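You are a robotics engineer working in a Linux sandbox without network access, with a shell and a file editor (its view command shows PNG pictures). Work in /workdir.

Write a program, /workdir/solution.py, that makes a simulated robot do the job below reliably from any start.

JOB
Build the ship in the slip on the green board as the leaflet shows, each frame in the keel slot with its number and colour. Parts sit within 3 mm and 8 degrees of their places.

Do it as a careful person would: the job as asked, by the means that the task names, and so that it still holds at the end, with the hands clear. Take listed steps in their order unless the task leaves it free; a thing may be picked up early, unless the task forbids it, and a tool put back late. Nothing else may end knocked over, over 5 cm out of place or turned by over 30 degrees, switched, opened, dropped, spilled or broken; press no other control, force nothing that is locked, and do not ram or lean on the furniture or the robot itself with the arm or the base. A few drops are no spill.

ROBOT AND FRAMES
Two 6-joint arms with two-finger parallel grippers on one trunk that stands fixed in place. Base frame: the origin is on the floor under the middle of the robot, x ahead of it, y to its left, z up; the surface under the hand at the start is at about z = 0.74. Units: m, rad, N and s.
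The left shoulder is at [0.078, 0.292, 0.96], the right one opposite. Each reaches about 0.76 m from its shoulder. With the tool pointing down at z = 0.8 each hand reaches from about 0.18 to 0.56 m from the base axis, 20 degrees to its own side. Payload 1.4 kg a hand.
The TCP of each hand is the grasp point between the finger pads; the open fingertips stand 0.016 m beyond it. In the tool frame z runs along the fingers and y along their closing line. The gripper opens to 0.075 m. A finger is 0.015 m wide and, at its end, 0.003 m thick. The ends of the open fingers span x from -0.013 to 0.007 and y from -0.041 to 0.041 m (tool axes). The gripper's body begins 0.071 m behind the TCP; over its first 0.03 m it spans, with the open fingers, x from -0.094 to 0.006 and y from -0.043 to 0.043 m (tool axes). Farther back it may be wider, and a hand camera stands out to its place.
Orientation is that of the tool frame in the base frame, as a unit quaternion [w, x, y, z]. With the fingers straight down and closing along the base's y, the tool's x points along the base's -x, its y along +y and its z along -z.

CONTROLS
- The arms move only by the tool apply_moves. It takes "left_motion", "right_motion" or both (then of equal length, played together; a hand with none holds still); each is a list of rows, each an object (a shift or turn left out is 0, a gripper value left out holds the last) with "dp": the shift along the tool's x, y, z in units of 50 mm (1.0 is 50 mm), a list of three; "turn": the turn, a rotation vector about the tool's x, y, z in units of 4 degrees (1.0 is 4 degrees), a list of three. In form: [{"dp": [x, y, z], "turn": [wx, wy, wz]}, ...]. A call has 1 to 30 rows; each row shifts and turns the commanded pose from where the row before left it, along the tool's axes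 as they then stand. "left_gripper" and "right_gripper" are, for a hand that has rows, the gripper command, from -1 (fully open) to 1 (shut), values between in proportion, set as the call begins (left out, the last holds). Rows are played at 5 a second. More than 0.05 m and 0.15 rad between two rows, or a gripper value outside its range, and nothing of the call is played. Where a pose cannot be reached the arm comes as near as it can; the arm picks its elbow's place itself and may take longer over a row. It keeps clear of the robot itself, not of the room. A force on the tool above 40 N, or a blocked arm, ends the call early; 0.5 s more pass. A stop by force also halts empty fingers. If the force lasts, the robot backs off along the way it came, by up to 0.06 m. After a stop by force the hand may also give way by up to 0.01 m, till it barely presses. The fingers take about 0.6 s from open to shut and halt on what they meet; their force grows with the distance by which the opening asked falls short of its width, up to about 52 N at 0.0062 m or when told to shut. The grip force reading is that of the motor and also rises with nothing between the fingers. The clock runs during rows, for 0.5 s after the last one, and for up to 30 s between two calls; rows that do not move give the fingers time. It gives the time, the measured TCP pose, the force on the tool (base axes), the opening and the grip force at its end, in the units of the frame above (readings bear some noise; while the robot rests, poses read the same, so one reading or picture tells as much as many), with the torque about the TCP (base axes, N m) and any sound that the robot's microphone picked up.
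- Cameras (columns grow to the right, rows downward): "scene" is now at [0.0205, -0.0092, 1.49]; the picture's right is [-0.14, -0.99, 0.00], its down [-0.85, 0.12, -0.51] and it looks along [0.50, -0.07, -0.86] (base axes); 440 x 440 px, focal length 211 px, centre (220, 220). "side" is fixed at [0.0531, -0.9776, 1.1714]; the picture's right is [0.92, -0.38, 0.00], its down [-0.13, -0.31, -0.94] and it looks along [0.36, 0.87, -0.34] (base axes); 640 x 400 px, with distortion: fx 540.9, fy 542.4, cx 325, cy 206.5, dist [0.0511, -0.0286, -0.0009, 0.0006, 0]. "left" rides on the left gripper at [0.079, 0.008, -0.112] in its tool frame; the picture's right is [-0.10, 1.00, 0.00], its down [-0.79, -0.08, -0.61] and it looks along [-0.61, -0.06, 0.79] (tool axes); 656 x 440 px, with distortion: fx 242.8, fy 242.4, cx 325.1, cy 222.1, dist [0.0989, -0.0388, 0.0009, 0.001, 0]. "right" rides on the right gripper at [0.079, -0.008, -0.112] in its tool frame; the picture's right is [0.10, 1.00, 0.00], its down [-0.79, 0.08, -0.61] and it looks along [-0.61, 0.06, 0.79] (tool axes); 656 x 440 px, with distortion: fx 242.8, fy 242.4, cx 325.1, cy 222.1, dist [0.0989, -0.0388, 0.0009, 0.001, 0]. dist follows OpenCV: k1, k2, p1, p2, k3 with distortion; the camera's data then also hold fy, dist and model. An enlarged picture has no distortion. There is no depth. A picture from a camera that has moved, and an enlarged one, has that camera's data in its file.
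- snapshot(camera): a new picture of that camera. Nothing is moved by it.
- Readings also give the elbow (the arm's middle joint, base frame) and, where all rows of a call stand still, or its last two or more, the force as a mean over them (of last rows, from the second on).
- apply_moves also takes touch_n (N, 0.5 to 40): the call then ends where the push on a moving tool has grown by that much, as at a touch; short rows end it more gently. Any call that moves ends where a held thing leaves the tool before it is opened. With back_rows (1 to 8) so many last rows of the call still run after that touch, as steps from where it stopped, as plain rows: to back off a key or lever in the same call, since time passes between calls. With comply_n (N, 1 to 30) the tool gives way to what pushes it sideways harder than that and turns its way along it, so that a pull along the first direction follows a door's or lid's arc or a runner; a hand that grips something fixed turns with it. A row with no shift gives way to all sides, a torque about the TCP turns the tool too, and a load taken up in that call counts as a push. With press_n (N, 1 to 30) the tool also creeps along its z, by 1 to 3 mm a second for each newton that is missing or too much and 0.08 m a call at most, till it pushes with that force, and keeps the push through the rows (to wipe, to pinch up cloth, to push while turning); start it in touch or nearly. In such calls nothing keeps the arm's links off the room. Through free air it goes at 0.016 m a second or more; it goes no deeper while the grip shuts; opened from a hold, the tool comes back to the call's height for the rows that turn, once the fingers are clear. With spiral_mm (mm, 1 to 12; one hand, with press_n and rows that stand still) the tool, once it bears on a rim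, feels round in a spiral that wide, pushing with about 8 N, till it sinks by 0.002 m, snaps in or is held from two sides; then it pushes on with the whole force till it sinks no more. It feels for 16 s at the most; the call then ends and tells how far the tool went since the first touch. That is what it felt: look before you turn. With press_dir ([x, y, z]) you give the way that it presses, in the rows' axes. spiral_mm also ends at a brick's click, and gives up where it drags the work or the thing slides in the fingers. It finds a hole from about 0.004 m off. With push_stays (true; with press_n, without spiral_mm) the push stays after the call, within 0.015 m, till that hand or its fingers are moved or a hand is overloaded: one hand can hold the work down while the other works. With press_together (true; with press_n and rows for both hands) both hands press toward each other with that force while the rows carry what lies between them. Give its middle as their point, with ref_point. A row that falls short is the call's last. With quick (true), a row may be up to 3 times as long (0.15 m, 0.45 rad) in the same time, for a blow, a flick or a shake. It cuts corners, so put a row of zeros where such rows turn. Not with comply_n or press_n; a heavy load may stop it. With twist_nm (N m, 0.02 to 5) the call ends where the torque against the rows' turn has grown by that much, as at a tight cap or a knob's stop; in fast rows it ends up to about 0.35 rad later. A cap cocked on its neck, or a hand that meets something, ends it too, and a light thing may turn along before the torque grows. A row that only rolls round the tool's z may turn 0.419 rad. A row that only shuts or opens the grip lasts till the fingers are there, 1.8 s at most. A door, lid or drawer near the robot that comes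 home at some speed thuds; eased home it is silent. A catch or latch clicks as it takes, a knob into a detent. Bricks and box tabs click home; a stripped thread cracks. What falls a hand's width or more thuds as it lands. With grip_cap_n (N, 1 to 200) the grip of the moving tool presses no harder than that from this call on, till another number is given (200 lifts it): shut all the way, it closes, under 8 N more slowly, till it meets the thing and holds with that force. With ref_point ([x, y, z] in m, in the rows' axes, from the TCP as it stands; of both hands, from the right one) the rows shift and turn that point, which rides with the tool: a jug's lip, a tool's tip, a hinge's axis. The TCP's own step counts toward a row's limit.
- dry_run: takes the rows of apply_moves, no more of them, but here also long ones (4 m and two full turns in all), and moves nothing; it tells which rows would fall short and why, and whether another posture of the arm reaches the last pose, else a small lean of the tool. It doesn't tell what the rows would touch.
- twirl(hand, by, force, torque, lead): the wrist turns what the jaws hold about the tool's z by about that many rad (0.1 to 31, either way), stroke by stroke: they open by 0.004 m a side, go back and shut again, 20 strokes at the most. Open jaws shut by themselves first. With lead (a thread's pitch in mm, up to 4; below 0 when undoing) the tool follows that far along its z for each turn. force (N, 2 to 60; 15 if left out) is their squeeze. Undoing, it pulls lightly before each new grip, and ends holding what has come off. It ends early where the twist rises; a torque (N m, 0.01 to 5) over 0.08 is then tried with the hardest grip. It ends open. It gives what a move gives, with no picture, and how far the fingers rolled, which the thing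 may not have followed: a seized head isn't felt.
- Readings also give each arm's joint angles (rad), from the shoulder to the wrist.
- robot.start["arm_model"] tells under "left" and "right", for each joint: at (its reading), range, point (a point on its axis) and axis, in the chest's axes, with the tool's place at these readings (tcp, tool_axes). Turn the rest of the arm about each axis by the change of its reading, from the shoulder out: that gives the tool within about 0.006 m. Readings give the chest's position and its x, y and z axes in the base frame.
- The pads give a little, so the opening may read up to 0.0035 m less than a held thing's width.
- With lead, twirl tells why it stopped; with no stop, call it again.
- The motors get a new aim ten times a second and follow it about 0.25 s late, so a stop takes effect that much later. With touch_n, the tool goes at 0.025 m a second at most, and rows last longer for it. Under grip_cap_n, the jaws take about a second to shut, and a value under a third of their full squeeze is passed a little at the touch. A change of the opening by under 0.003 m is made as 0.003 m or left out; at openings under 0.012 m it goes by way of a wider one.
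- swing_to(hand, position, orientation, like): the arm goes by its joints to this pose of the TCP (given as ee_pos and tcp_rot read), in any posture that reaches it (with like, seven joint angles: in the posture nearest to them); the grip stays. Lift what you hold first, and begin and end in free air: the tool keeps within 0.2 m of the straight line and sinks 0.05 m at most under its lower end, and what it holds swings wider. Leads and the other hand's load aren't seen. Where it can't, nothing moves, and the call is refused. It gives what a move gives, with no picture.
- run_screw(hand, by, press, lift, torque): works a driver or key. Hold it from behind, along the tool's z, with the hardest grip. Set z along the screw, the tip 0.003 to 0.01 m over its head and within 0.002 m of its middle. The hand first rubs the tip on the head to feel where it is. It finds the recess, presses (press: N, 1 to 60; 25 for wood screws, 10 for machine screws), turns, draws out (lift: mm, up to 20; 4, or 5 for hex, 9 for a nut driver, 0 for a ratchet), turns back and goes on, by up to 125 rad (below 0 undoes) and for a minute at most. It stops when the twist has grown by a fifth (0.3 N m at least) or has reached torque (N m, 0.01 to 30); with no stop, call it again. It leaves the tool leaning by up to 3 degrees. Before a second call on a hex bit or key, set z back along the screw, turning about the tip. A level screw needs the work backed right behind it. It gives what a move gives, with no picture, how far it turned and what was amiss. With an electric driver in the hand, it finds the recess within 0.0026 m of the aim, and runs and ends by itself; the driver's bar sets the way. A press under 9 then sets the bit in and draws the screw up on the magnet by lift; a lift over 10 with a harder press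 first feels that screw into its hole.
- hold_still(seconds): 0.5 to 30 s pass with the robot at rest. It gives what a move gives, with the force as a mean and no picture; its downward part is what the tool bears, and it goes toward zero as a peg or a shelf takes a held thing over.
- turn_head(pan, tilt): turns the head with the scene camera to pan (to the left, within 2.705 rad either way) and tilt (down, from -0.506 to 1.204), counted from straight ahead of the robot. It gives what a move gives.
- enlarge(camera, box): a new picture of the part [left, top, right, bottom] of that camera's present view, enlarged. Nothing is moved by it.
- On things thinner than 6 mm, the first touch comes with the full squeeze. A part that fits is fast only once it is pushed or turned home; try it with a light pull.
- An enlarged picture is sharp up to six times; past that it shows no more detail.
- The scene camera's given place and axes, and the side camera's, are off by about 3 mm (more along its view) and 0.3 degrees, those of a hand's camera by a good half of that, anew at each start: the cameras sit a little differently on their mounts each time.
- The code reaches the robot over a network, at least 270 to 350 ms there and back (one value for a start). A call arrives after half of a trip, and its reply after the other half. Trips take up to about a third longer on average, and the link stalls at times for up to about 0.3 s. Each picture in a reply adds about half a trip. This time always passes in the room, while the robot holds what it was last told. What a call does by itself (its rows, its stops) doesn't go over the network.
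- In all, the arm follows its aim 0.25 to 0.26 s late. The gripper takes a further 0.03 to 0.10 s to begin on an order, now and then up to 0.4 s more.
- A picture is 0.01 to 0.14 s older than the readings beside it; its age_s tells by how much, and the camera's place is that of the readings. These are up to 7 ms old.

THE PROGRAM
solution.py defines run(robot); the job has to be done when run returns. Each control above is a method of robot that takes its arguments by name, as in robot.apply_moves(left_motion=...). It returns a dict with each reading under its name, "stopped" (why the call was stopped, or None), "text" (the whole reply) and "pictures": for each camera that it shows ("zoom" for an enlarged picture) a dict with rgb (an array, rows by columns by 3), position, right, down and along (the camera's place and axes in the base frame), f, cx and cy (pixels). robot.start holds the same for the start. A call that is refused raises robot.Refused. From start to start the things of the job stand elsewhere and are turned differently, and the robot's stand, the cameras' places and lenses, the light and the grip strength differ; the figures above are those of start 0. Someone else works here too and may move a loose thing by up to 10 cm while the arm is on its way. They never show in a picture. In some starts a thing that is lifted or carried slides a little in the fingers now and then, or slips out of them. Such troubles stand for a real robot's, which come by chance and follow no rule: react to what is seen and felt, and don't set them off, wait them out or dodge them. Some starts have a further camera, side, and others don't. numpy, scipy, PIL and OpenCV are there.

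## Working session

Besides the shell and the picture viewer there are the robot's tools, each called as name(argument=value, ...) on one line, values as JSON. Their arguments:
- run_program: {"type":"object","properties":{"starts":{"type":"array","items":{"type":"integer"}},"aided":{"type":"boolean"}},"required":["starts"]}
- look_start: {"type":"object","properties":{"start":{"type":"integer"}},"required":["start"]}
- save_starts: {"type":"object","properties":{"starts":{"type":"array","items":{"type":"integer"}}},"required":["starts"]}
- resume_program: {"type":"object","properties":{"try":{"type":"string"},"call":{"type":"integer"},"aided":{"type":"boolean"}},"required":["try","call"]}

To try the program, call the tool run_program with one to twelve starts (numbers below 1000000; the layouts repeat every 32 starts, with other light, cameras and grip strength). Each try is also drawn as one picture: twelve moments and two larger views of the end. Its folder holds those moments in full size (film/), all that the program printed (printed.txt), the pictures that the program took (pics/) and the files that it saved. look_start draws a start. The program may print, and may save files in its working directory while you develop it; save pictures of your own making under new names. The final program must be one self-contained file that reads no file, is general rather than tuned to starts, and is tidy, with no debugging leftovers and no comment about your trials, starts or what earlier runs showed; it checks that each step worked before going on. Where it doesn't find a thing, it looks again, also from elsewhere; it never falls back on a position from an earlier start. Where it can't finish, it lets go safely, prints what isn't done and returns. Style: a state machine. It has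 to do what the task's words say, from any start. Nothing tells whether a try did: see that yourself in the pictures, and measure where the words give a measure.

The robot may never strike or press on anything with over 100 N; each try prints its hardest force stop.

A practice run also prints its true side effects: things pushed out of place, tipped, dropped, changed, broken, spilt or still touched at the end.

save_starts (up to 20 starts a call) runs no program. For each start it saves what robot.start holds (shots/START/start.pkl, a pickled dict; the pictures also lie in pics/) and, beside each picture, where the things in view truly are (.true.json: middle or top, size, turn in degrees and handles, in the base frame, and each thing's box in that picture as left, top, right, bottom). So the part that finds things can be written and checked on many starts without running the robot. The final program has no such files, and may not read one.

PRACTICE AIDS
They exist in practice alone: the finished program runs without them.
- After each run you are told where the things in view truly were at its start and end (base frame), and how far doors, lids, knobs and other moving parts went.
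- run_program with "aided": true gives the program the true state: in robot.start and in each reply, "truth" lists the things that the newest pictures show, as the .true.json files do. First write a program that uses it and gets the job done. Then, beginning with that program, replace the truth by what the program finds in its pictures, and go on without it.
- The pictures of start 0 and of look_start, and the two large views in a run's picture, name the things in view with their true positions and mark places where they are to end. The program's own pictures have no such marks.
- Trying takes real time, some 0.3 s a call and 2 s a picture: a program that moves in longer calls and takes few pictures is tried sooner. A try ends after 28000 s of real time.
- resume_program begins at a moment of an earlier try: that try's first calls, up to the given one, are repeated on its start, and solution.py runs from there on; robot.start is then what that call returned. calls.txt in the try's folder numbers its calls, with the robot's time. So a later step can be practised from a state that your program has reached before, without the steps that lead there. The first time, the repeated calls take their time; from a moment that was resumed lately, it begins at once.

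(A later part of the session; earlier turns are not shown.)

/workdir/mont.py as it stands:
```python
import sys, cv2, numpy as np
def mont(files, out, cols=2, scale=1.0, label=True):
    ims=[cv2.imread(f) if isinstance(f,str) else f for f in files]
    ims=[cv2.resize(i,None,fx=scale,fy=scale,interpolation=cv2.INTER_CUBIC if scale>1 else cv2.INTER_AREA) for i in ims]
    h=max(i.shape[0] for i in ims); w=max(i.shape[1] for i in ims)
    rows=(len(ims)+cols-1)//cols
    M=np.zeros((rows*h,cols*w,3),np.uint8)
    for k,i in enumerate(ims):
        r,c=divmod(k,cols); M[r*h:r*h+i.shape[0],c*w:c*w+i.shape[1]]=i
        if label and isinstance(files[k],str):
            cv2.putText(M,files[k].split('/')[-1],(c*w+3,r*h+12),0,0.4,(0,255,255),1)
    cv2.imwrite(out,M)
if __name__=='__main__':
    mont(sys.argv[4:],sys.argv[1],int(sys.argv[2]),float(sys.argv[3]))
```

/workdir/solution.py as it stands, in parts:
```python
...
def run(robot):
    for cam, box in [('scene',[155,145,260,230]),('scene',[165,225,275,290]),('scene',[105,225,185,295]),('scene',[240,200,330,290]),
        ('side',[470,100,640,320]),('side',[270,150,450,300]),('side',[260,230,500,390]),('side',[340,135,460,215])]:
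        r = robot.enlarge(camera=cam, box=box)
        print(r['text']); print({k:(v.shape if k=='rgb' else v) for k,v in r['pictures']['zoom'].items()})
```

View /workdir/v/a.png

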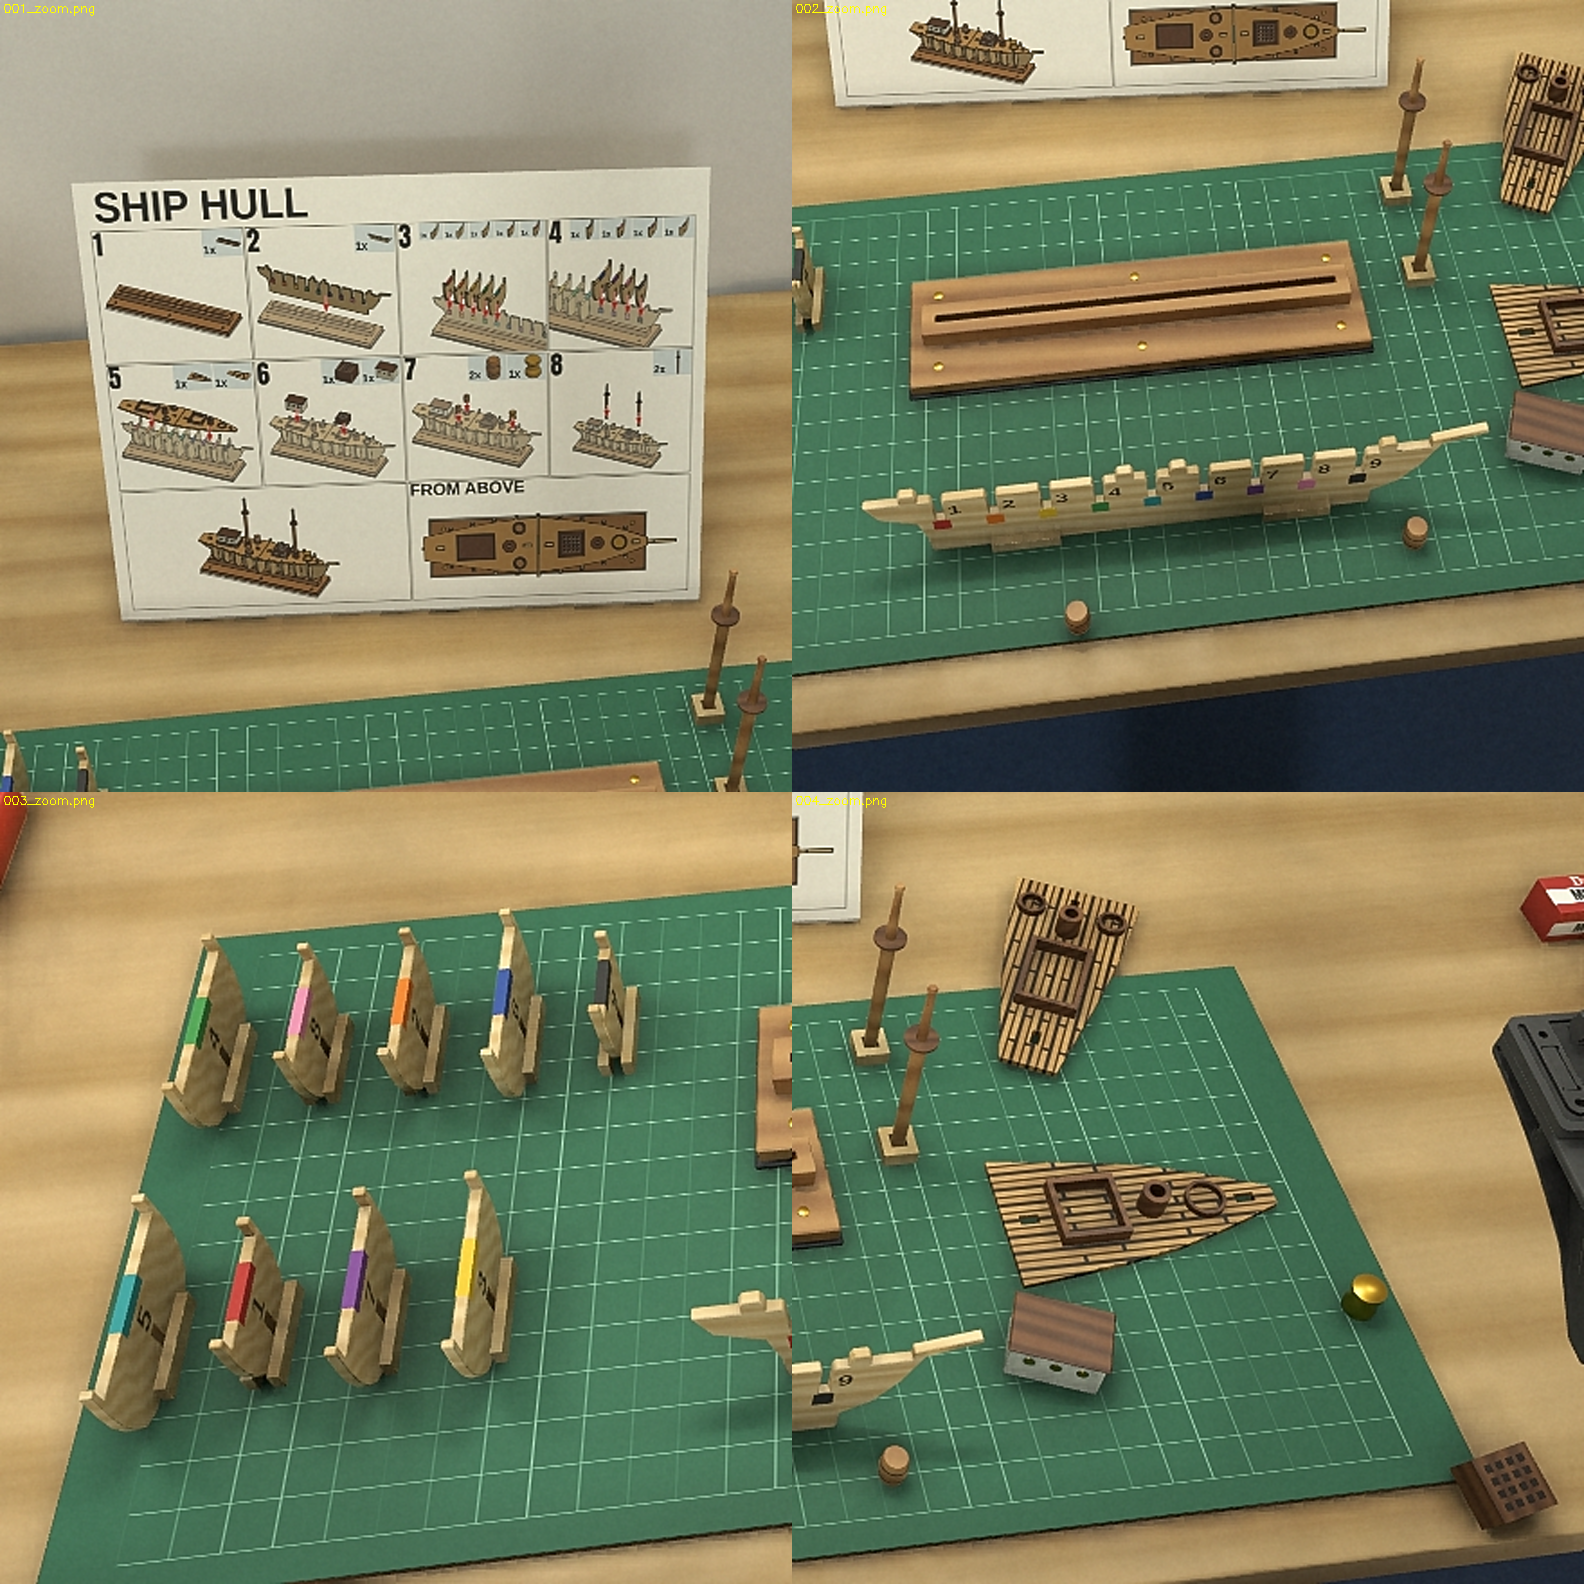

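View /workdir/v/b.png

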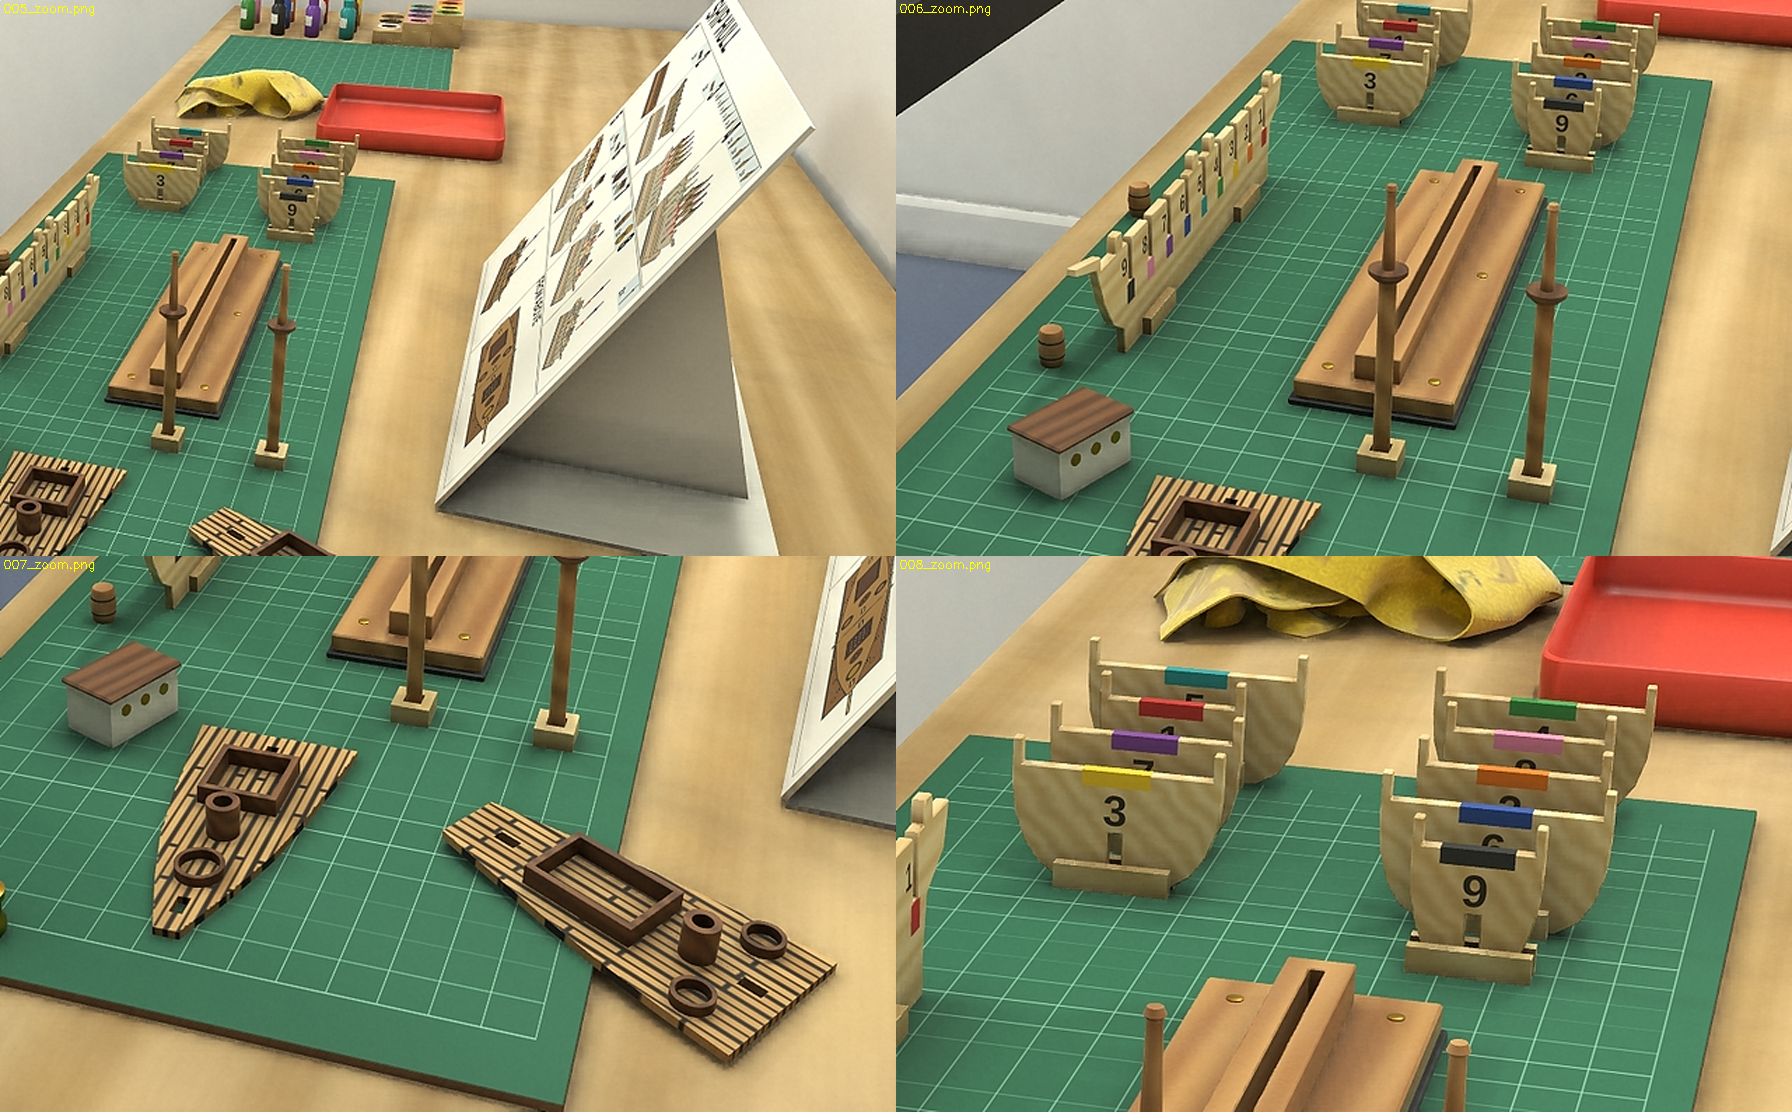

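View /workdir/runs/003_start1/film.png

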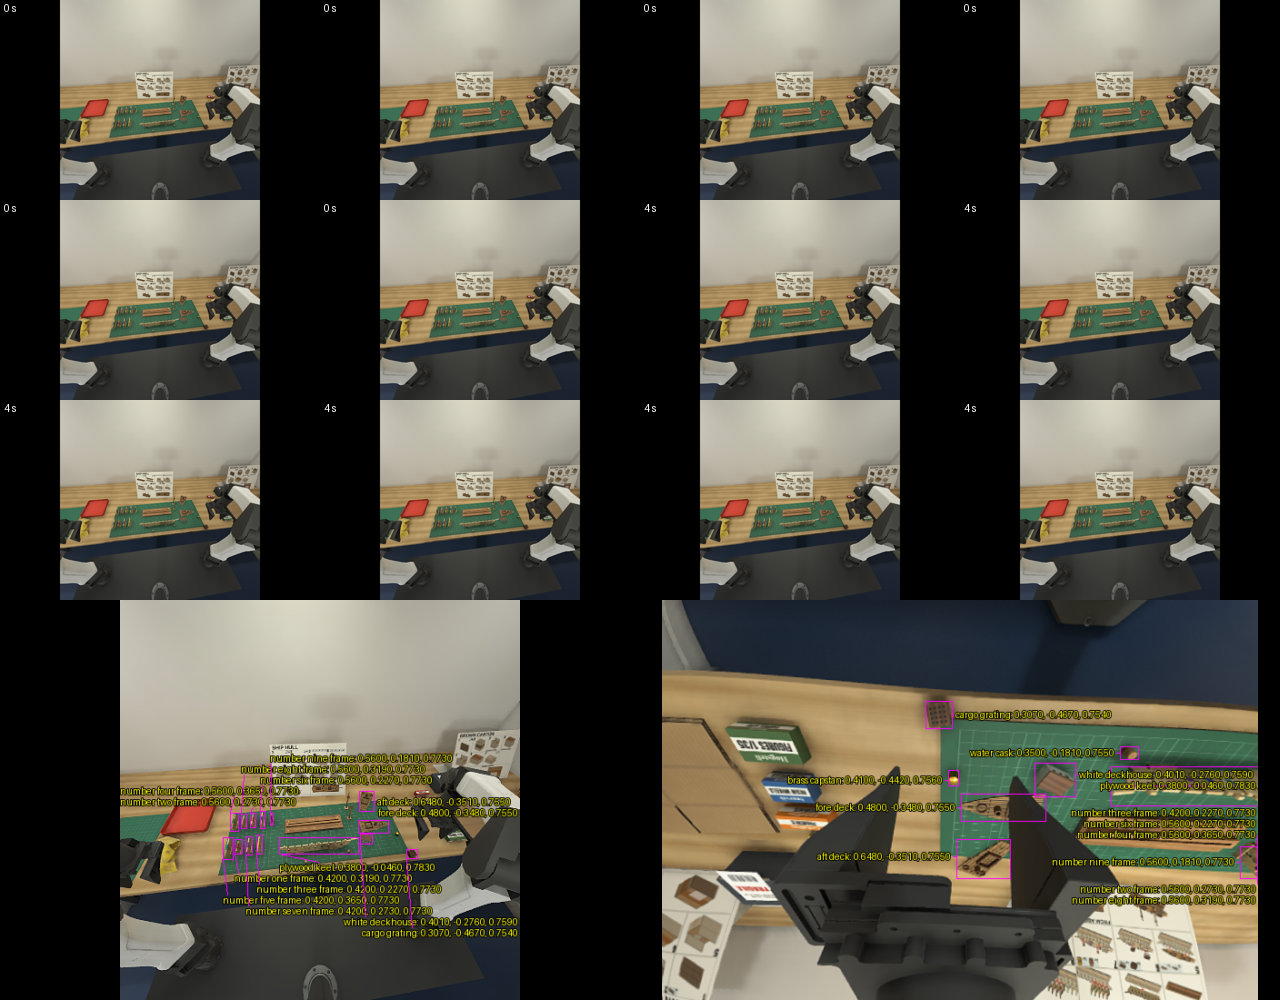

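```bash
cd /workdir; python3 - <<'E'
import pickle, json,glob
for s in range(16):
    d=pickle.load(open(f'shots/{s}/start.pkl','rb'))
    T={}
    for f in glob.glob(f'shots/{s}/pics/*.true.json'):
        for t in json.load(open(f))['things']:
            T[(t['name'],tuple(t['centre']))]=t
    print('START',s,'f',d['pictures']['scene']['f'],d['pictures']['scene']['rgb'].shape,d['pictures']['left']['f'],d['pictures']['left']['rgb'].shape,d['pictures']['scene']['position'],d['chest position'],list(d['pictures']))
    print('   ','; '.join(f"{k[0].replace('number ','').replace(' frame','')} {k[1][0]:.3f},{k[1][1]:.3f},{k[1][2]:.3f} {t['yaw']:.0f}" for k,t in T.items()))
E
python3 mont.py v/a.png 4 1.1 shots/{0,1,2,3,4,5,6,7,8,9,10,11,12,13,14,15}/pics/000_scene.png
```

```text
START 0 f 211.2 (440, 440, 3) 242.8 (440, 656, 3) [ 0.0205 -0.0092  1.49  ] [0.0001, -0.0, 0.9601] ['scene', 'right', 'left', 'side']
    plywood keel 0.330,-0.096,0.783 -90; one 0.370,0.269,0.773 -90; two 0.510,0.223,0.773 -90; three 0.370,0.177,0.773 -90; four 0.510,0.315,0.773 -90; five 0.370,0.315,0.773 -90; six 0.510,0.177,0.773 -90; seven 0.370,0.223,0.773 -90; eight 0.510,0.269,0.773 -90; nine 0.510,0.131,0.773 -90; aft deck 0.570,-0.399,0.755 16; fore deck 0.430,-0.398,0.755 -90; white deckhouse 0.275,-0.192,0.759 -112; cargo grating 0.391,-0.271,0.755 133; brass capstan 0.452,-0.504,0.756 -150; water cask 0.400,0.130,0.755 150
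START 1 f 186.2 (440, 440, 3) 242.8 (440, 656, 3) [ 0.0314 -0.0094  1.5037] [0.0, 0.0, 0.96] ['scene', 'right', 'left', 'side']
    plywood keel 0.380,-0.046,0.783 -90; one 0.420,0.319,0.773 -90; two 0.560,0.273,0.773 -90; three 0.420,0.227,0.773 -90; four 0.560,0.365,0.773 -90; five 0.420,0.365,0.773 -90; six 0.560,0.227,0.773 -90; seven 0.420,0.273,0.773 -90; eight 0.560,0.319,0.773 -90; nine 0.560,0.181,0.773 -90; aft deck 0.648,-0.351,0.755 -29; fore deck 0.480,-0.348,0.755 -90; white deckhouse 0.401,-0.276,0.759 -112; cargo grating 0.307,-0.467,0.754 12; brass capstan 0.410,-0.442,0.756 111; water cask 0.350,-0.181,0.755 -113
START 2 f 164.0 (440, 440, 3) 242.8 (440, 656, 3) [ 0.0218 -0.0064  1.4911] [0.0001, -0.0, 0.96] ['scene', 'right', 'left', 'side']
    plywood keel 0.380,-0.096,0.783 -90; one 0.420,0.269,0.773 -90; two 0.560,0.223,0.773 -90; three 0.420,0.177,0.773 -90; four 0.560,0.315,0.773 -90; five 0.420,0.315,0.773 -90; six 0.560,0.177,0.773 -90; seven 0.420,0.223,0.773 -90; eight 0.560,0.269,0.773 -90; nine 0.560,0.131,0.773 -90; aft deck 0.612,-0.388,0.755 -88; fore deck 0.422,-0.369,0.755 -16; white deckhouse 0.429,-0.138,0.759 -124; cargo grating 0.429,-0.266,0.755 -62; brass capstan 0.398,-0.501,0.756 -179; water cask 0.631,-0.152,0.755 68
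START 3 f 216.3 (440, 440, 3) 242.8 (440, 656, 3) [ 0.0297 -0.0071  1.5007] [-0.0002, 0.0001, 0.96] ['scene', 'right', 'left', 'side']
    plywood keel 0.380,-0.096,0.783 -90; one 0.420,0.269,0.773 -90; two 0.560,0.223,0.773 -90; three 0.420,0.177,0.773 -90; four 0.560,0.315,0.773 -90; five 0.420,0.315,0.773 -90; six 0.560,0.177,0.773 -90; seven 0.420,0.223,0.773 -90; eight 0.560,0.269,0.773 -90; nine 0.560,0.131,0.773 -90; aft deck 0.611,-0.400,0.755 81; fore deck 0.480,-0.398,0.755 -90; white deckhouse 0.416,-0.230,0.759 94; cargo grating 0.406,-0.406,0.755 29; brass capstan 0.526,-0.505,0.756 159; water cask 0.454,-0.296,0.755 -151
START 4 f 227.0 (440, 440, 3) 242.8 (440, 656, 3) [ 0.025  -0.0139  1.496 ] [0.0, -0.0001, 0.96] ['scene', 'right', 'left', 'side']
    plywood keel 0.330,-0.146,0.783 -90; one 0.370,0.219,0.773 -90; two 0.510,0.173,0.773 -90; three 0.370,0.127,0.773 -90; four 0.510,0.265,0.773 -90; five 0.370,0.265,0.773 -90; six 0.510,0.127,0.773 -90; seven 0.370,0.173,0.773 -90; eight 0.510,0.219,0.773 -90; nine 0.510,0.081,0.773 -90; aft deck 0.605,-0.456,0.754 63; fore deck 0.390,-0.584,0.754 -83; white deckhouse 0.377,-0.218,0.759 -125; cargo grating 0.296,-0.262,0.755 -102; brass capstan 0.331,-0.382,0.756 162; water cask 0.575,-0.209,0.755 88
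START 5 f 182.1 (440, 440, 3) 242.8 (440, 656, 3) [ 0.0165 -0.0217  1.4892] [-0.0001, 0.0001, 0.9598] ['scene', 'right', 'left', 'side']
    plywood keel 0.330,-0.146,0.783 -90; one 0.370,0.219,0.773 -90; two 0.510,0.173,0.773 -90; three 0.370,0.127,0.773 -90; four 0.510,0.265,0.773 -90; five 0.370,0.265,0.773 -90; six 0.510,0.127,0.773 -90; seven 0.370,0.173,0.773 -90; eight 0.510,0.219,0.773 -90; nine 0.510,0.081,0.773 -90; aft deck 0.596,-0.482,0.755 51; fore deck 0.453,-0.472,0.755 89; white deckhouse 0.284,-0.239,0.759 -32; cargo grating 0.277,-0.541,0.755 -154; brass capstan 0.428,-0.326,0.756 -176; water cask 0.578,0.069,0.755 -146
START 6 f 226.7 (440, 440, 3) 242.8 (440, 656, 3) [ 0.0143 -0.0022  1.4838] [0.0, 0.0001, 0.96] ['scene', 'right', 'left', 'side']
    plywood keel 0.330,-0.046,0.783 -90; one 0.370,0.319,0.773 -90; two 0.510,0.273,0.773 -90; three 0.370,0.227,0.773 -90; four 0.510,0.365,0.773 -90; five 0.370,0.365,0.773 -90; six 0.510,0.227,0.773 -90; seven 0.370,0.273,0.773 -90; eight 0.510,0.319,0.773 -90; nine 0.510,0.181,0.773 -90; aft deck 0.591,-0.364,0.755 -35; fore deck 0.430,-0.348,0.755 -90; white deckhouse 0.271,-0.181,0.759 -96; cargo grating 0.267,-0.325,0.755 175; brass capstan 0.372,-0.206,0.756 124; water cask 0.560,-0.093,0.755 -118
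START 7 f 179.3 (440, 440, 3) 242.8 (440, 656, 3) [ 0.0145 -0.0151  1.4855] [0.0, 0.0, 0.96] ['scene', 'right', 'left', 'side']
    plywood keel 0.230,-0.096,0.783 -90; one 0.270,0.269,0.773 -90; two 0.410,0.223,0.773 -90; three 0.270,0.177,0.773 -90; four 0.410,0.315,0.773 -90; five 0.270,0.315,0.773 -90; six 0.410,0.177,0.773 -90; seven 0.270,0.223,0.773 -90; eight 0.410,0.269,0.773 -90; nine 0.410,0.131,0.773 -90; aft deck 0.469,-0.395,0.755 144; fore deck 0.330,-0.398,0.755 -90; white deckhouse 0.167,-0.471,0.759 -155; cargo grating 0.333,-0.272,0.755 -97; brass capstan 0.418,-0.268,0.756 -173; water cask 0.315,0.118,0.755 -32
START 8 f 169.0 (440, 440, 3) 242.8 (440, 656, 3) [ 0.0157 -0.0192  1.4875] [0.0, -0.0, 0.9599] ['scene', 'right', 'left', 'side']
    plywood keel 0.280,-0.146,0.783 -90; one 0.320,0.219,0.773 -90; two 0.460,0.173,0.773 -90; three 0.320,0.127,0.773 -90; four 0.460,0.265,0.773 -90; five 0.320,0.265,0.773 -90; six 0.460,0.127,0.773 -90; seven 0.320,0.173,0.773 -90; eight 0.460,0.219,0.773 -90; nine 0.460,0.081,0.773 -90; aft deck 0.492,-0.524,0.755 -105; fore deck 0.362,-0.477,0.755 94; white deckhouse 0.217,-0.298,0.759 -151; cargo grating 0.240,-0.442,0.755 149; brass capstan 0.232,-0.577,0.751 91; water cask 0.558,0.125,0.750 121
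START 9 f 211.0 (440, 440, 3) 242.8 (440, 656, 3) [ 0.0157 -0.0223  1.4885] [-0.0, 0.0002, 0.9599] ['scene', 'right', 'left', 'side']
    plywood keel 0.280,-0.196,0.783 -90; one 0.320,0.169,0.773 -90; two 0.460,0.123,0.773 -90; three 0.320,0.077,0.773 -90; four 0.460,0.215,0.773 -90; five 0.320,0.215,0.773 -90; six 0.460,0.077,0.773 -90; seven 0.320,0.123,0.773 -90; eight 0.460,0.169,0.773 -90; nine 0.460,0.031,0.773 -90; aft deck 0.507,-0.592,0.755 41; fore deck 0.348,-0.561,0.755 82; white deckhouse 0.218,-0.203,0.759 -70; cargo grating 0.345,-0.391,0.755 173; brass capstan 0.227,-0.535,0.756 148; water cask 0.250,-0.340,0.755 -69
START 10 f 186.6 (440, 440, 3) 242.8 (440, 656, 3) [ 0.0287 -0.006   1.4993] [-0.0001, -0.0001, 0.9599] ['scene', 'right', 'left', 'side']
    plywood keel 0.330,0.004,0.783 -90; one 0.370,0.369,0.773 -90; two 0.510,0.323,0.773 -90; three 0.370,0.277,0.773 -90; four 0.510,0.415,0.773 -90; five 0.370,0.415,0.773 -90; six 0.510,0.277,0.773 -90; seven 0.370,0.323,0.773 -90; eight 0.510,0.369,0.773 -90; nine 0.510,0.231,0.773 -90; aft deck 0.613,-0.374,0.754 124; fore deck 0.356,-0.412,0.755 83; white deckhouse 0.267,-0.285,0.759 -28; cargo grating 0.460,-0.421,0.754 69; brass capstan 0.604,-0.247,0.751 144; water cask 0.372,0.039,0.755 -178
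START 11 f 165.5 (440, 440, 3) 242.8 (440, 656, 3) [ 0.0221 -0.0113  1.4921] [0.0002, 0.0, 0.9599] ['scene', 'right', 'left', 'side']
    plywood keel 0.380,-0.096,0.783 -90; one 0.420,0.269,0.773 -90; two 0.560,0.223,0.773 -90; three 0.420,0.177,0.773 -90; four 0.560,0.315,0.773 -90; five 0.420,0.315,0.773 -90; six 0.560,0.177,0.773 -90; seven 0.420,0.223,0.773 -90; eight 0.560,0.269,0.773 -90; nine 0.560,0.131,0.773 -90; aft deck 0.617,-0.437,0.755 64; fore deck 0.480,-0.398,0.755 -90; white deckhouse 0.337,-0.350,0.759 -136; cargo grating 0.390,-0.453,0.755 -15; brass capstan 0.301,-0.468,0.751 -106; water cask 0.637,-0.070,0.755 61
START 12 f 188.4 (440, 440, 3) 242.8 (440, 656, 3) [ 0.0164 -0.0224  1.4892] [-0.0, 0.0, 0.9601] ['scene', 'right', 'left', 'side']
    plywood keel 0.280,-0.146,0.783 -90; one 0.320,0.219,0.773 -90; two 0.460,0.173,0.773 -90; three 0.320,0.127,0.773 -90; four 0.460,0.265,0.773 -90; five 0.320,0.265,0.773 -90; six 0.460,0.127,0.773 -90; seven 0.320,0.173,0.773 -90; eight 0.460,0.219,0.773 -90; nine 0.460,0.081,0.773 -90; aft deck 0.479,-0.471,0.755 5; fore deck 0.315,-0.534,0.755 88; white deckhouse 0.316,-0.374,0.759 149; cargo grating 0.207,-0.310,0.754 69; brass capstan 0.428,-0.578,0.751 -134; water cask 0.559,-0.128,0.750 -78
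START 13 f 205.6 (440, 440, 3) 242.8 (440, 656, 3) [ 0.0225 -0.0052  1.4917] [-0.0, -0.0001, 0.96] ['scene', 'right', 'left', 'side']
    plywood keel 0.380,-0.046,0.783 -90; one 0.420,0.319,0.773 -90; two 0.560,0.273,0.773 -90; three 0.420,0.227,0.773 -90; four 0.560,0.365,0.773 -90; five 0.420,0.365,0.773 -90; six 0.560,0.227,0.773 -90; seven 0.420,0.273,0.773 -90; eight 0.560,0.319,0.773 -90; nine 0.560,0.181,0.773 -90; aft deck 0.625,-0.375,0.755 95; fore deck 0.480,-0.348,0.755 -90; white deckhouse 0.306,-0.427,0.758 -107; cargo grating 0.479,-0.480,0.753 145; brass capstan 0.444,-0.161,0.756 82; water cask 0.355,-0.159,0.755 121
START 14 f 176.9 (440, 440, 3) 242.8 (440, 656, 3) [ 0.0195 -0.002   1.4885] [0.0001, -0.0002, 0.96] ['scene', 'right', 'left', 'side']
    plywood keel 0.380,0.004,0.783 -90; one 0.420,0.369,0.773 -90; two 0.560,0.323,0.773 -90; three 0.420,0.277,0.773 -90; four 0.560,0.415,0.773 -90; five 0.420,0.415,0.773 -90; six 0.560,0.277,0.773 -90; seven 0.420,0.323,0.773 -90; eight 0.560,0.369,0.773 -90; nine 0.560,0.231,0.773 -90; aft deck 0.598,-0.370,0.755 11; fore deck 0.371,-0.406,0.755 148; white deckhouse 0.328,-0.005,0.759 148; cargo grating 0.336,-0.118,0.755 42; brass capstan 0.412,-0.037,0.756 -38; water cask 0.505,0.208,0.755 86
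START 15 f 201.8 (440, 440, 3) 242.8 (440, 656, 3) [ 0.0123 -0.0141  1.4834] [-0.0, 0.0001, 0.9601] ['scene', 'right', 'left', 'side']
    plywood keel 0.330,-0.096,0.783 -90; one 0.370,0.269,0.773 -90; two 0.510,0.223,0.773 -90; three 0.370,0.177,0.773 -90; four 0.510,0.315,0.773 -90; five 0.370,0.315,0.773 -90; six 0.510,0.177,0.773 -90; seven 0.370,0.223,0.773 -90; eight 0.510,0.269,0.773 -90; nine 0.510,0.131,0.773 -90; aft deck 0.581,-0.418,0.755 -45; fore deck 0.408,-0.490,0.755 93; white deckhouse 0.329,-0.409,0.759 -103; cargo grating 0.256,-0.274,0.754 -18; brass capstan 0.283,-0.501,0.756 -52; water cask 0.380,0.005,0.755 177
```

View /workdir/v/a.png

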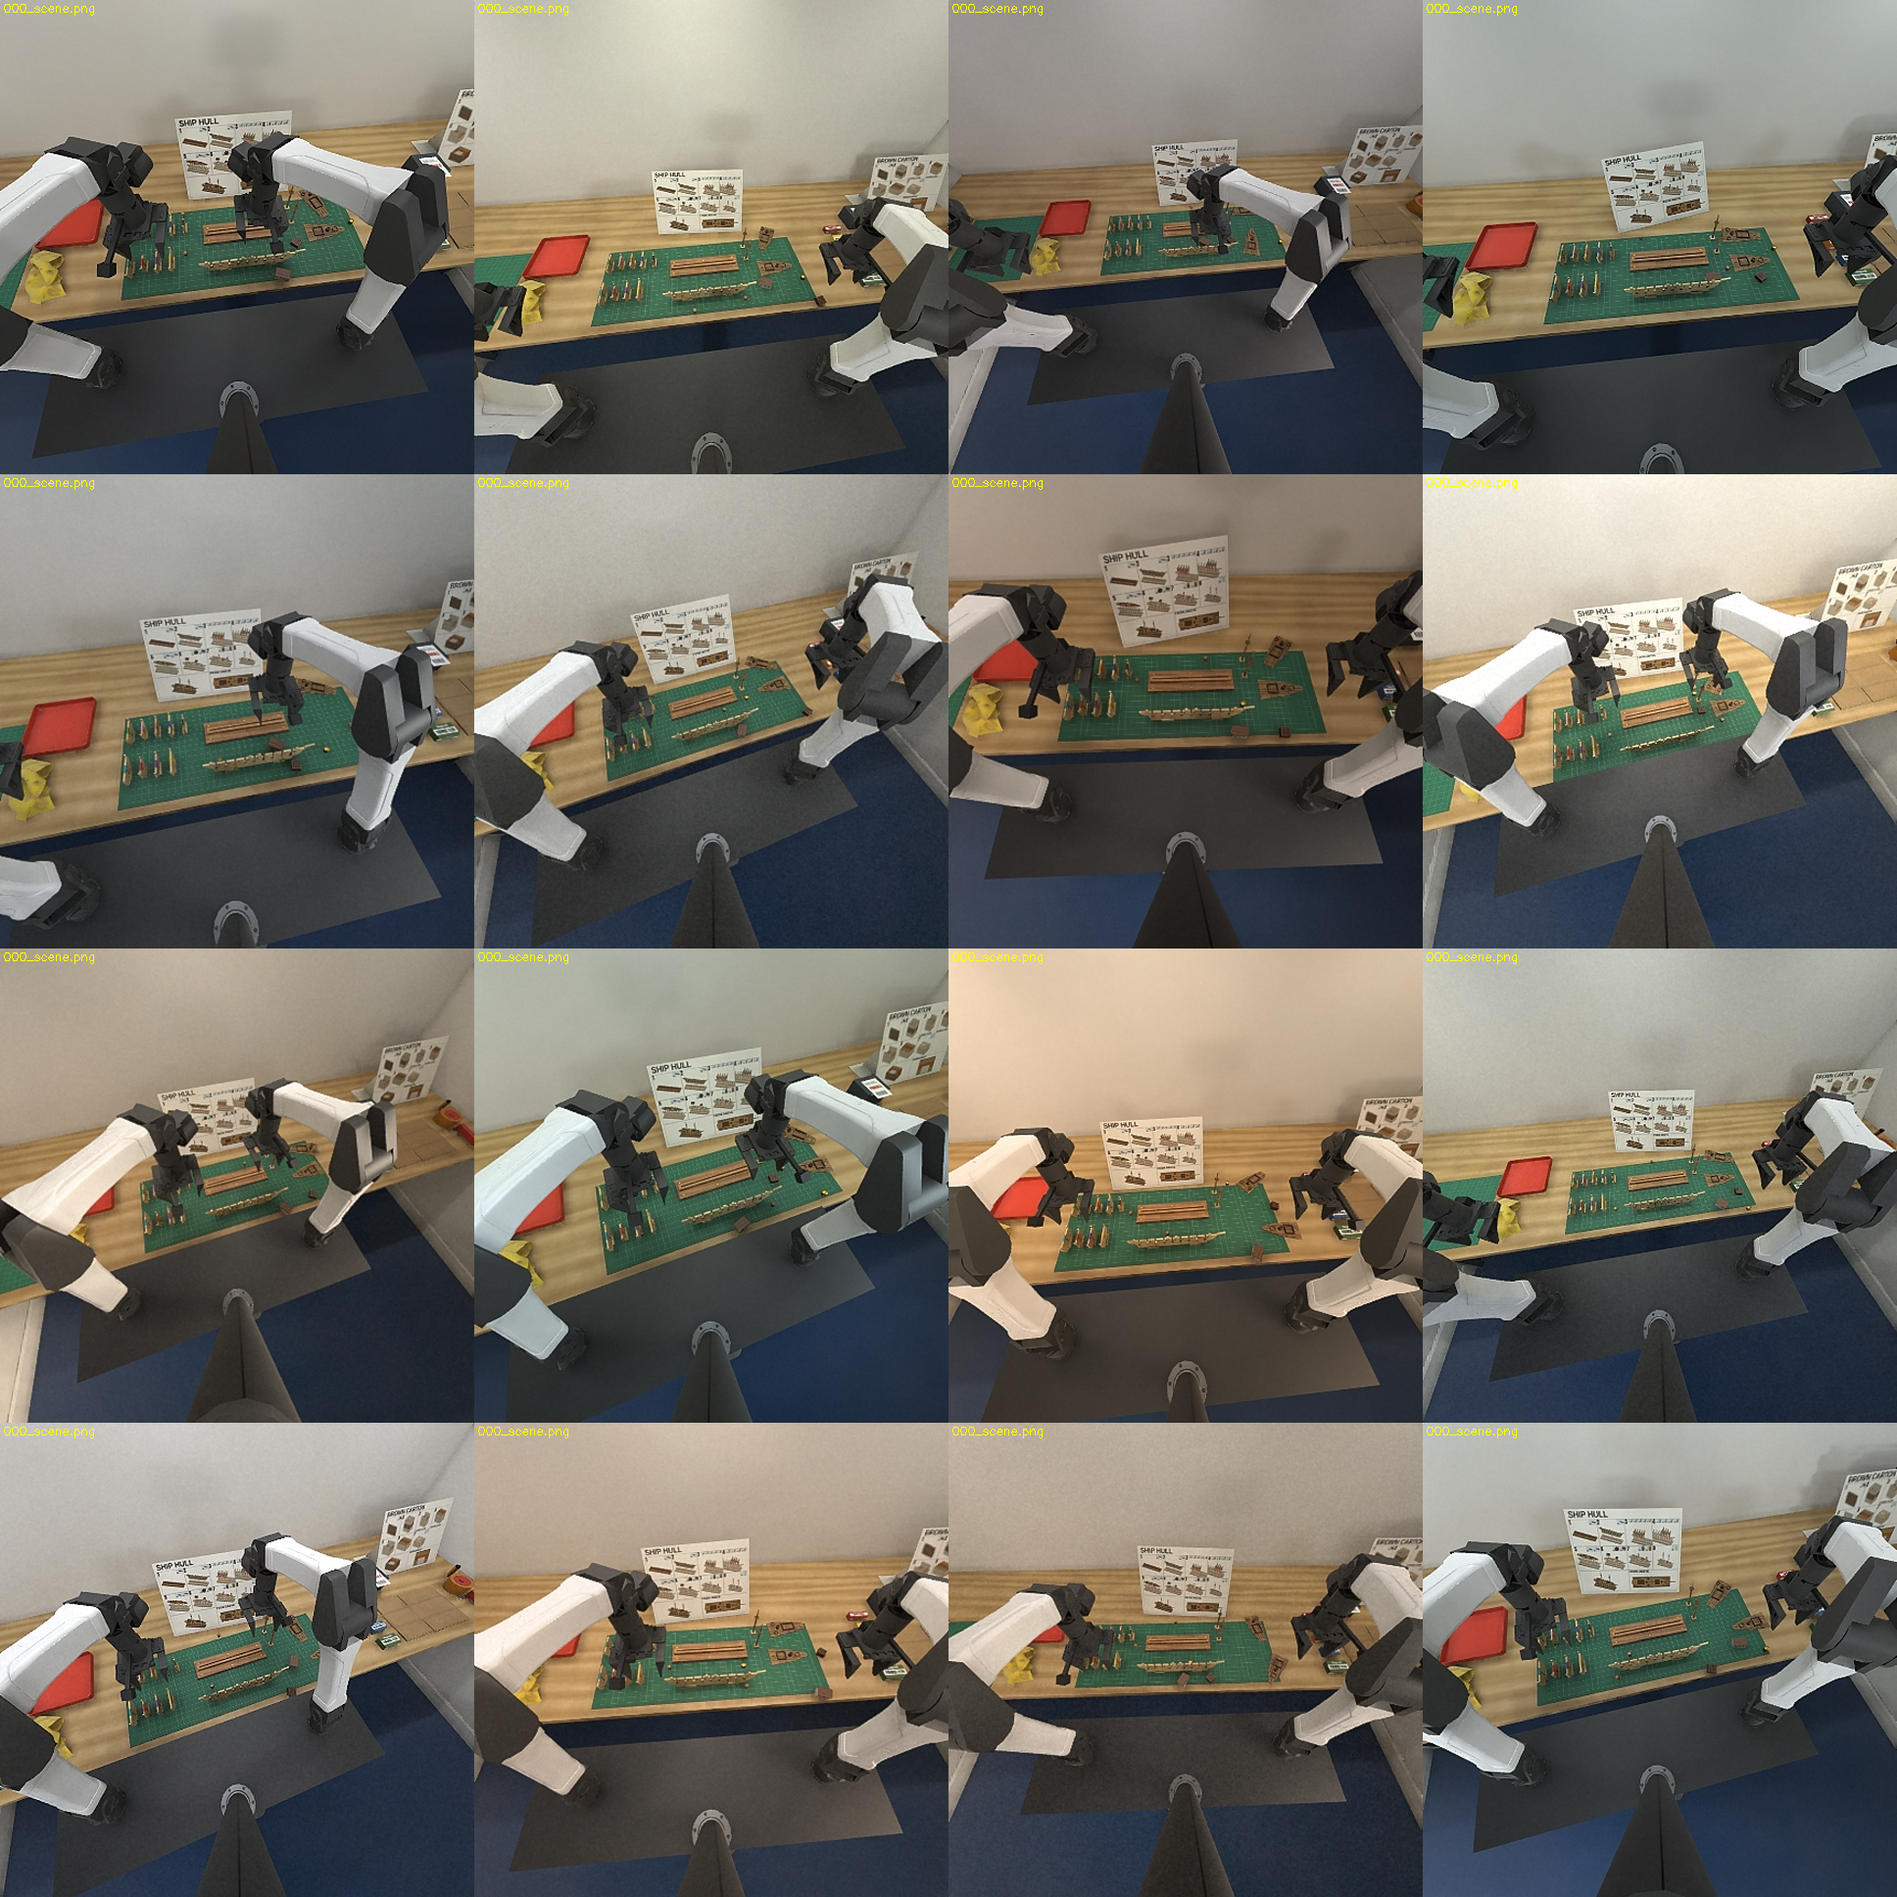

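```bash
cd /workdir; cat > kin.py <<'E'
import numpy as np, pickle
from scipy.spatial.transform import Rotation as Rot
def rotv(v): return Rot.from_rotvec(v).as_matrix()
def logr(R): return Rot.from_matrix(R).as_rotvec()
def quatR(q): return Rot.from_quat([q[1],q[2],q[3],q[0]]).as_matrix()
def pose(R=None,p=None):
    T=np.eye(4)
    if R is not None: T[:3,:3]=R
    if p is not None: T[:3,3]=p
    return T
def tool(yaw,tilt,roll=0):
    return rotv([0,0,np.radians(yaw)])@rotv([np.radians(roll),0,0])@rotv([0,-np.radians(tilt),0])@np.diag([-1.,1,-1])
class Kin:
    def __init__(s,start,h):
        m=start['arm_model'][h]; k=[0,1,3,4,5,6]
        c=np.array(start['chest position'])
        s.q0=np.array(m['at'])[k]; s.rng=np.array(m['range'])[k]
        s.P=np.array(m['point'])[k]+c; s.A=np.array(m['axis'])[k]; s.A/=np.linalg.norm(s.A,axis=1)[:,None]
        s.T0=pose(quatR(start[h+'_tcp_rot']),np.array(m['tcp'])+c)
        u,_,vt=np.linalg.svd(np.array(m['tool_axes']).T); s.T0[:3,:3]=u@vt
    def fk(s,q,jac=False):
        T=np.eye(4); ax=[];pt=[]
        for i in range(6):
            ax.append(T[:3,:3]@s.A[i]); pt.append(T[:3,:3]@s.P[i]+T[:3,3])
            a=s.A[i];t=q[i]-s.q0[i]
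            K=np.array([[0,-a[2],a[1]],[a[2],0,-a[0]],[-a[1],a[0],0]])
            R=np.eye(3)+np.sin(t)*K+(1-np.cos(t))*K@K
            T=T@pose(R,s.P[i]-R@s.P[i])
        T=T@s.T0
        if not jac: return T
        ax=np.array(ax);pt=np.array(pt)
        return T,np.vstack([np.cross(ax,T[:3,3]-pt).T,ax.T]),pt
    def ik(s,T,q=None,n=60):
        q=np.array([0,0.5,1.3,1.0,1.57,0]) if q is None else np.array(q,float)
        W=np.array([1,1,1,.2,.2,.2])
        for _ in range(n):
            F,J,_p=s.fk(q,True)
            e=np.r_[T[:3,3]-F[:3,3],logr(T[:3,:3]@F[:3,:3].T)]*W
            if np.linalg.norm(e)<1e-5: break
            J=J*W[:,None]
            d=np.linalg.solve(J.T@J+1e-4*np.eye(6),J.T@e)
            d*=min(1,0.4/np.abs(d).max())
            q=np.clip(q+d,s.rng[:,0],s.rng[:,1])
        return q,np.linalg.norm(e)
E
python3 - <<'E'
from kin import *
np.set_printoptions(precision=3,suppress=True,linewidth=200)
d=pickle.load(open('shots/0/start.pkl','rb'))
K={h:Kin(d,h) for h in ['left','right']}
for h in K:
    T,J,pt=K[h].fk(np.array([0,0,np.pi/2,np.pi/2,np.pi/2,0]),True); print(h,T,pt)
k=K['left']
for x in [0.37,0.42,0.47,0.52,0.56]:
    for y in [0.1,0,-0.1,-0.15,-0.2,-0.25,-0.3]:
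        ok=[]
        for t in range(0,90,5):
            q,e=k.ik(pose(tool(0,t),[x,y,0.82]))
            if e<1e-3 and q[2]>0.25: ok.append(t)
        print(x,y,ok[:1],ok[-1:])
E
cat > solution.py <<'E'
import numpy as np, time
def run(robot):
    t=time.time()
    r=robot.apply_moves(right_motion=[{'dp':[0,0.5,0]}]*4)
    print(r['text']); print(list(r), list(r['pictures']), time.time()-t)
    def show(tag,r):
        print(tag, r['time'], r['right_ee_pos'], r['right_tcp_rot'], r['right_joint angles'], r['right_force'], list(r.get('pictures',{})), round(time.time()-t,1))
    for i in range(3):
        show('zero',robot.apply_moves(right_motion=[{}]))
    show('hold',robot.hold_still(seconds=2))
    for ax in range(3):
        for sg in (1,-1):
            for i in range(6):
                d=[0,0,0]; d[ax]=sg*0.02
                show(f'ax{ax} {sg}',robot.apply_moves(right_motion=[{'dp':d}]))
    r=robot.dry_run(right_motion=[{'dp':[-8,0,0]}]); print(r)
    r=robot.swing_to(hand='right',position=[0.4,-0.2,0.92],orientation=[0,0,1,0]); print(r['text'],time.time()-t)
    r=robot.snapshot(camera='right'); print(r['text'], list(r),time.time()-t)
    r=robot.enlarge(camera='right',box=[200,100,440,260]); print(r['text'], list(r),time.time()-t)
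    r=robot.turn_head(pan=0,tilt=0.9); print(r['text'], list(r['pictures']),time.time()-t)
E
```

```text
left [[-1.    -0.     0.     0.281]
 [-0.     1.    -0.     0.3  ]
 [-0.    -0.    -1.     1.044]
 [ 0.     0.     0.     1.   ]] [[0.06  0.3   0.919]
 [0.08  0.3   0.96 ]
 [0.08  0.3   1.224]
 [0.325 0.3   1.284]
 [0.365 0.3   1.21 ]
 [0.325 0.3   1.175]]
right [[-1.    -0.     0.     0.281]
 [-0.     1.    -0.    -0.3  ]
 [-0.    -0.    -1.     1.044]
 [ 0.     0.     0.     1.   ]] [[ 0.06  -0.3    0.919]
 [ 0.08  -0.3    0.96 ]
 [ 0.08  -0.3    1.224]
 [ 0.325 -0.3    1.284]
 [ 0.365 -0.3    1.21 ]
 [ 0.325 -0.3    1.175]]
0.37 0.1 [0] [75]
0.37 0 [0] [85]
0.37 -0.1 [5] [85]
0.37 -0.15 [20] [85]
0.37 -0.2 [40] [85]
0.37 -0.25 [70] [85]
0.37 -0.3 [] []
0.42 0.1 [0] [80]
0.42 0 [0] [85]
0.42 -0.1 [15] [85]
0.42 -0.15 [30] [85]
0.42 -0.2 [50] [85]
0.42 -0.25 [75] [85]
0.42 -0.3 [] []
0.47 0.1 [0] [80]
0.47 0 [10] [85]
0.47 -0.1 [30] [85]
0.47 -0.15 [40] [85]
0.47 -0.2 [60] [85]
0.47 -0.25 [85] [85]
0.47 -0.3 [] []
0.52 0.1 [5] [85]
0.52 0 [20] [85]
0.52 -0.1 [40] [85]
0.52 -0.15 [50] [85]
0.52 -0.2 [70] [85]
0.52 -0.25 [] []
0.52 -0.3 [] []
0.56 0.1 [15] [85]
0.56 0 [30] [85]
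0.56 -0.1 [50] [85]
0.56 -0.15 [60] [85]
0.56 -0.2 [85] [85]
0.56 -0.25 [] []
0.56 -0.3 [] []
```

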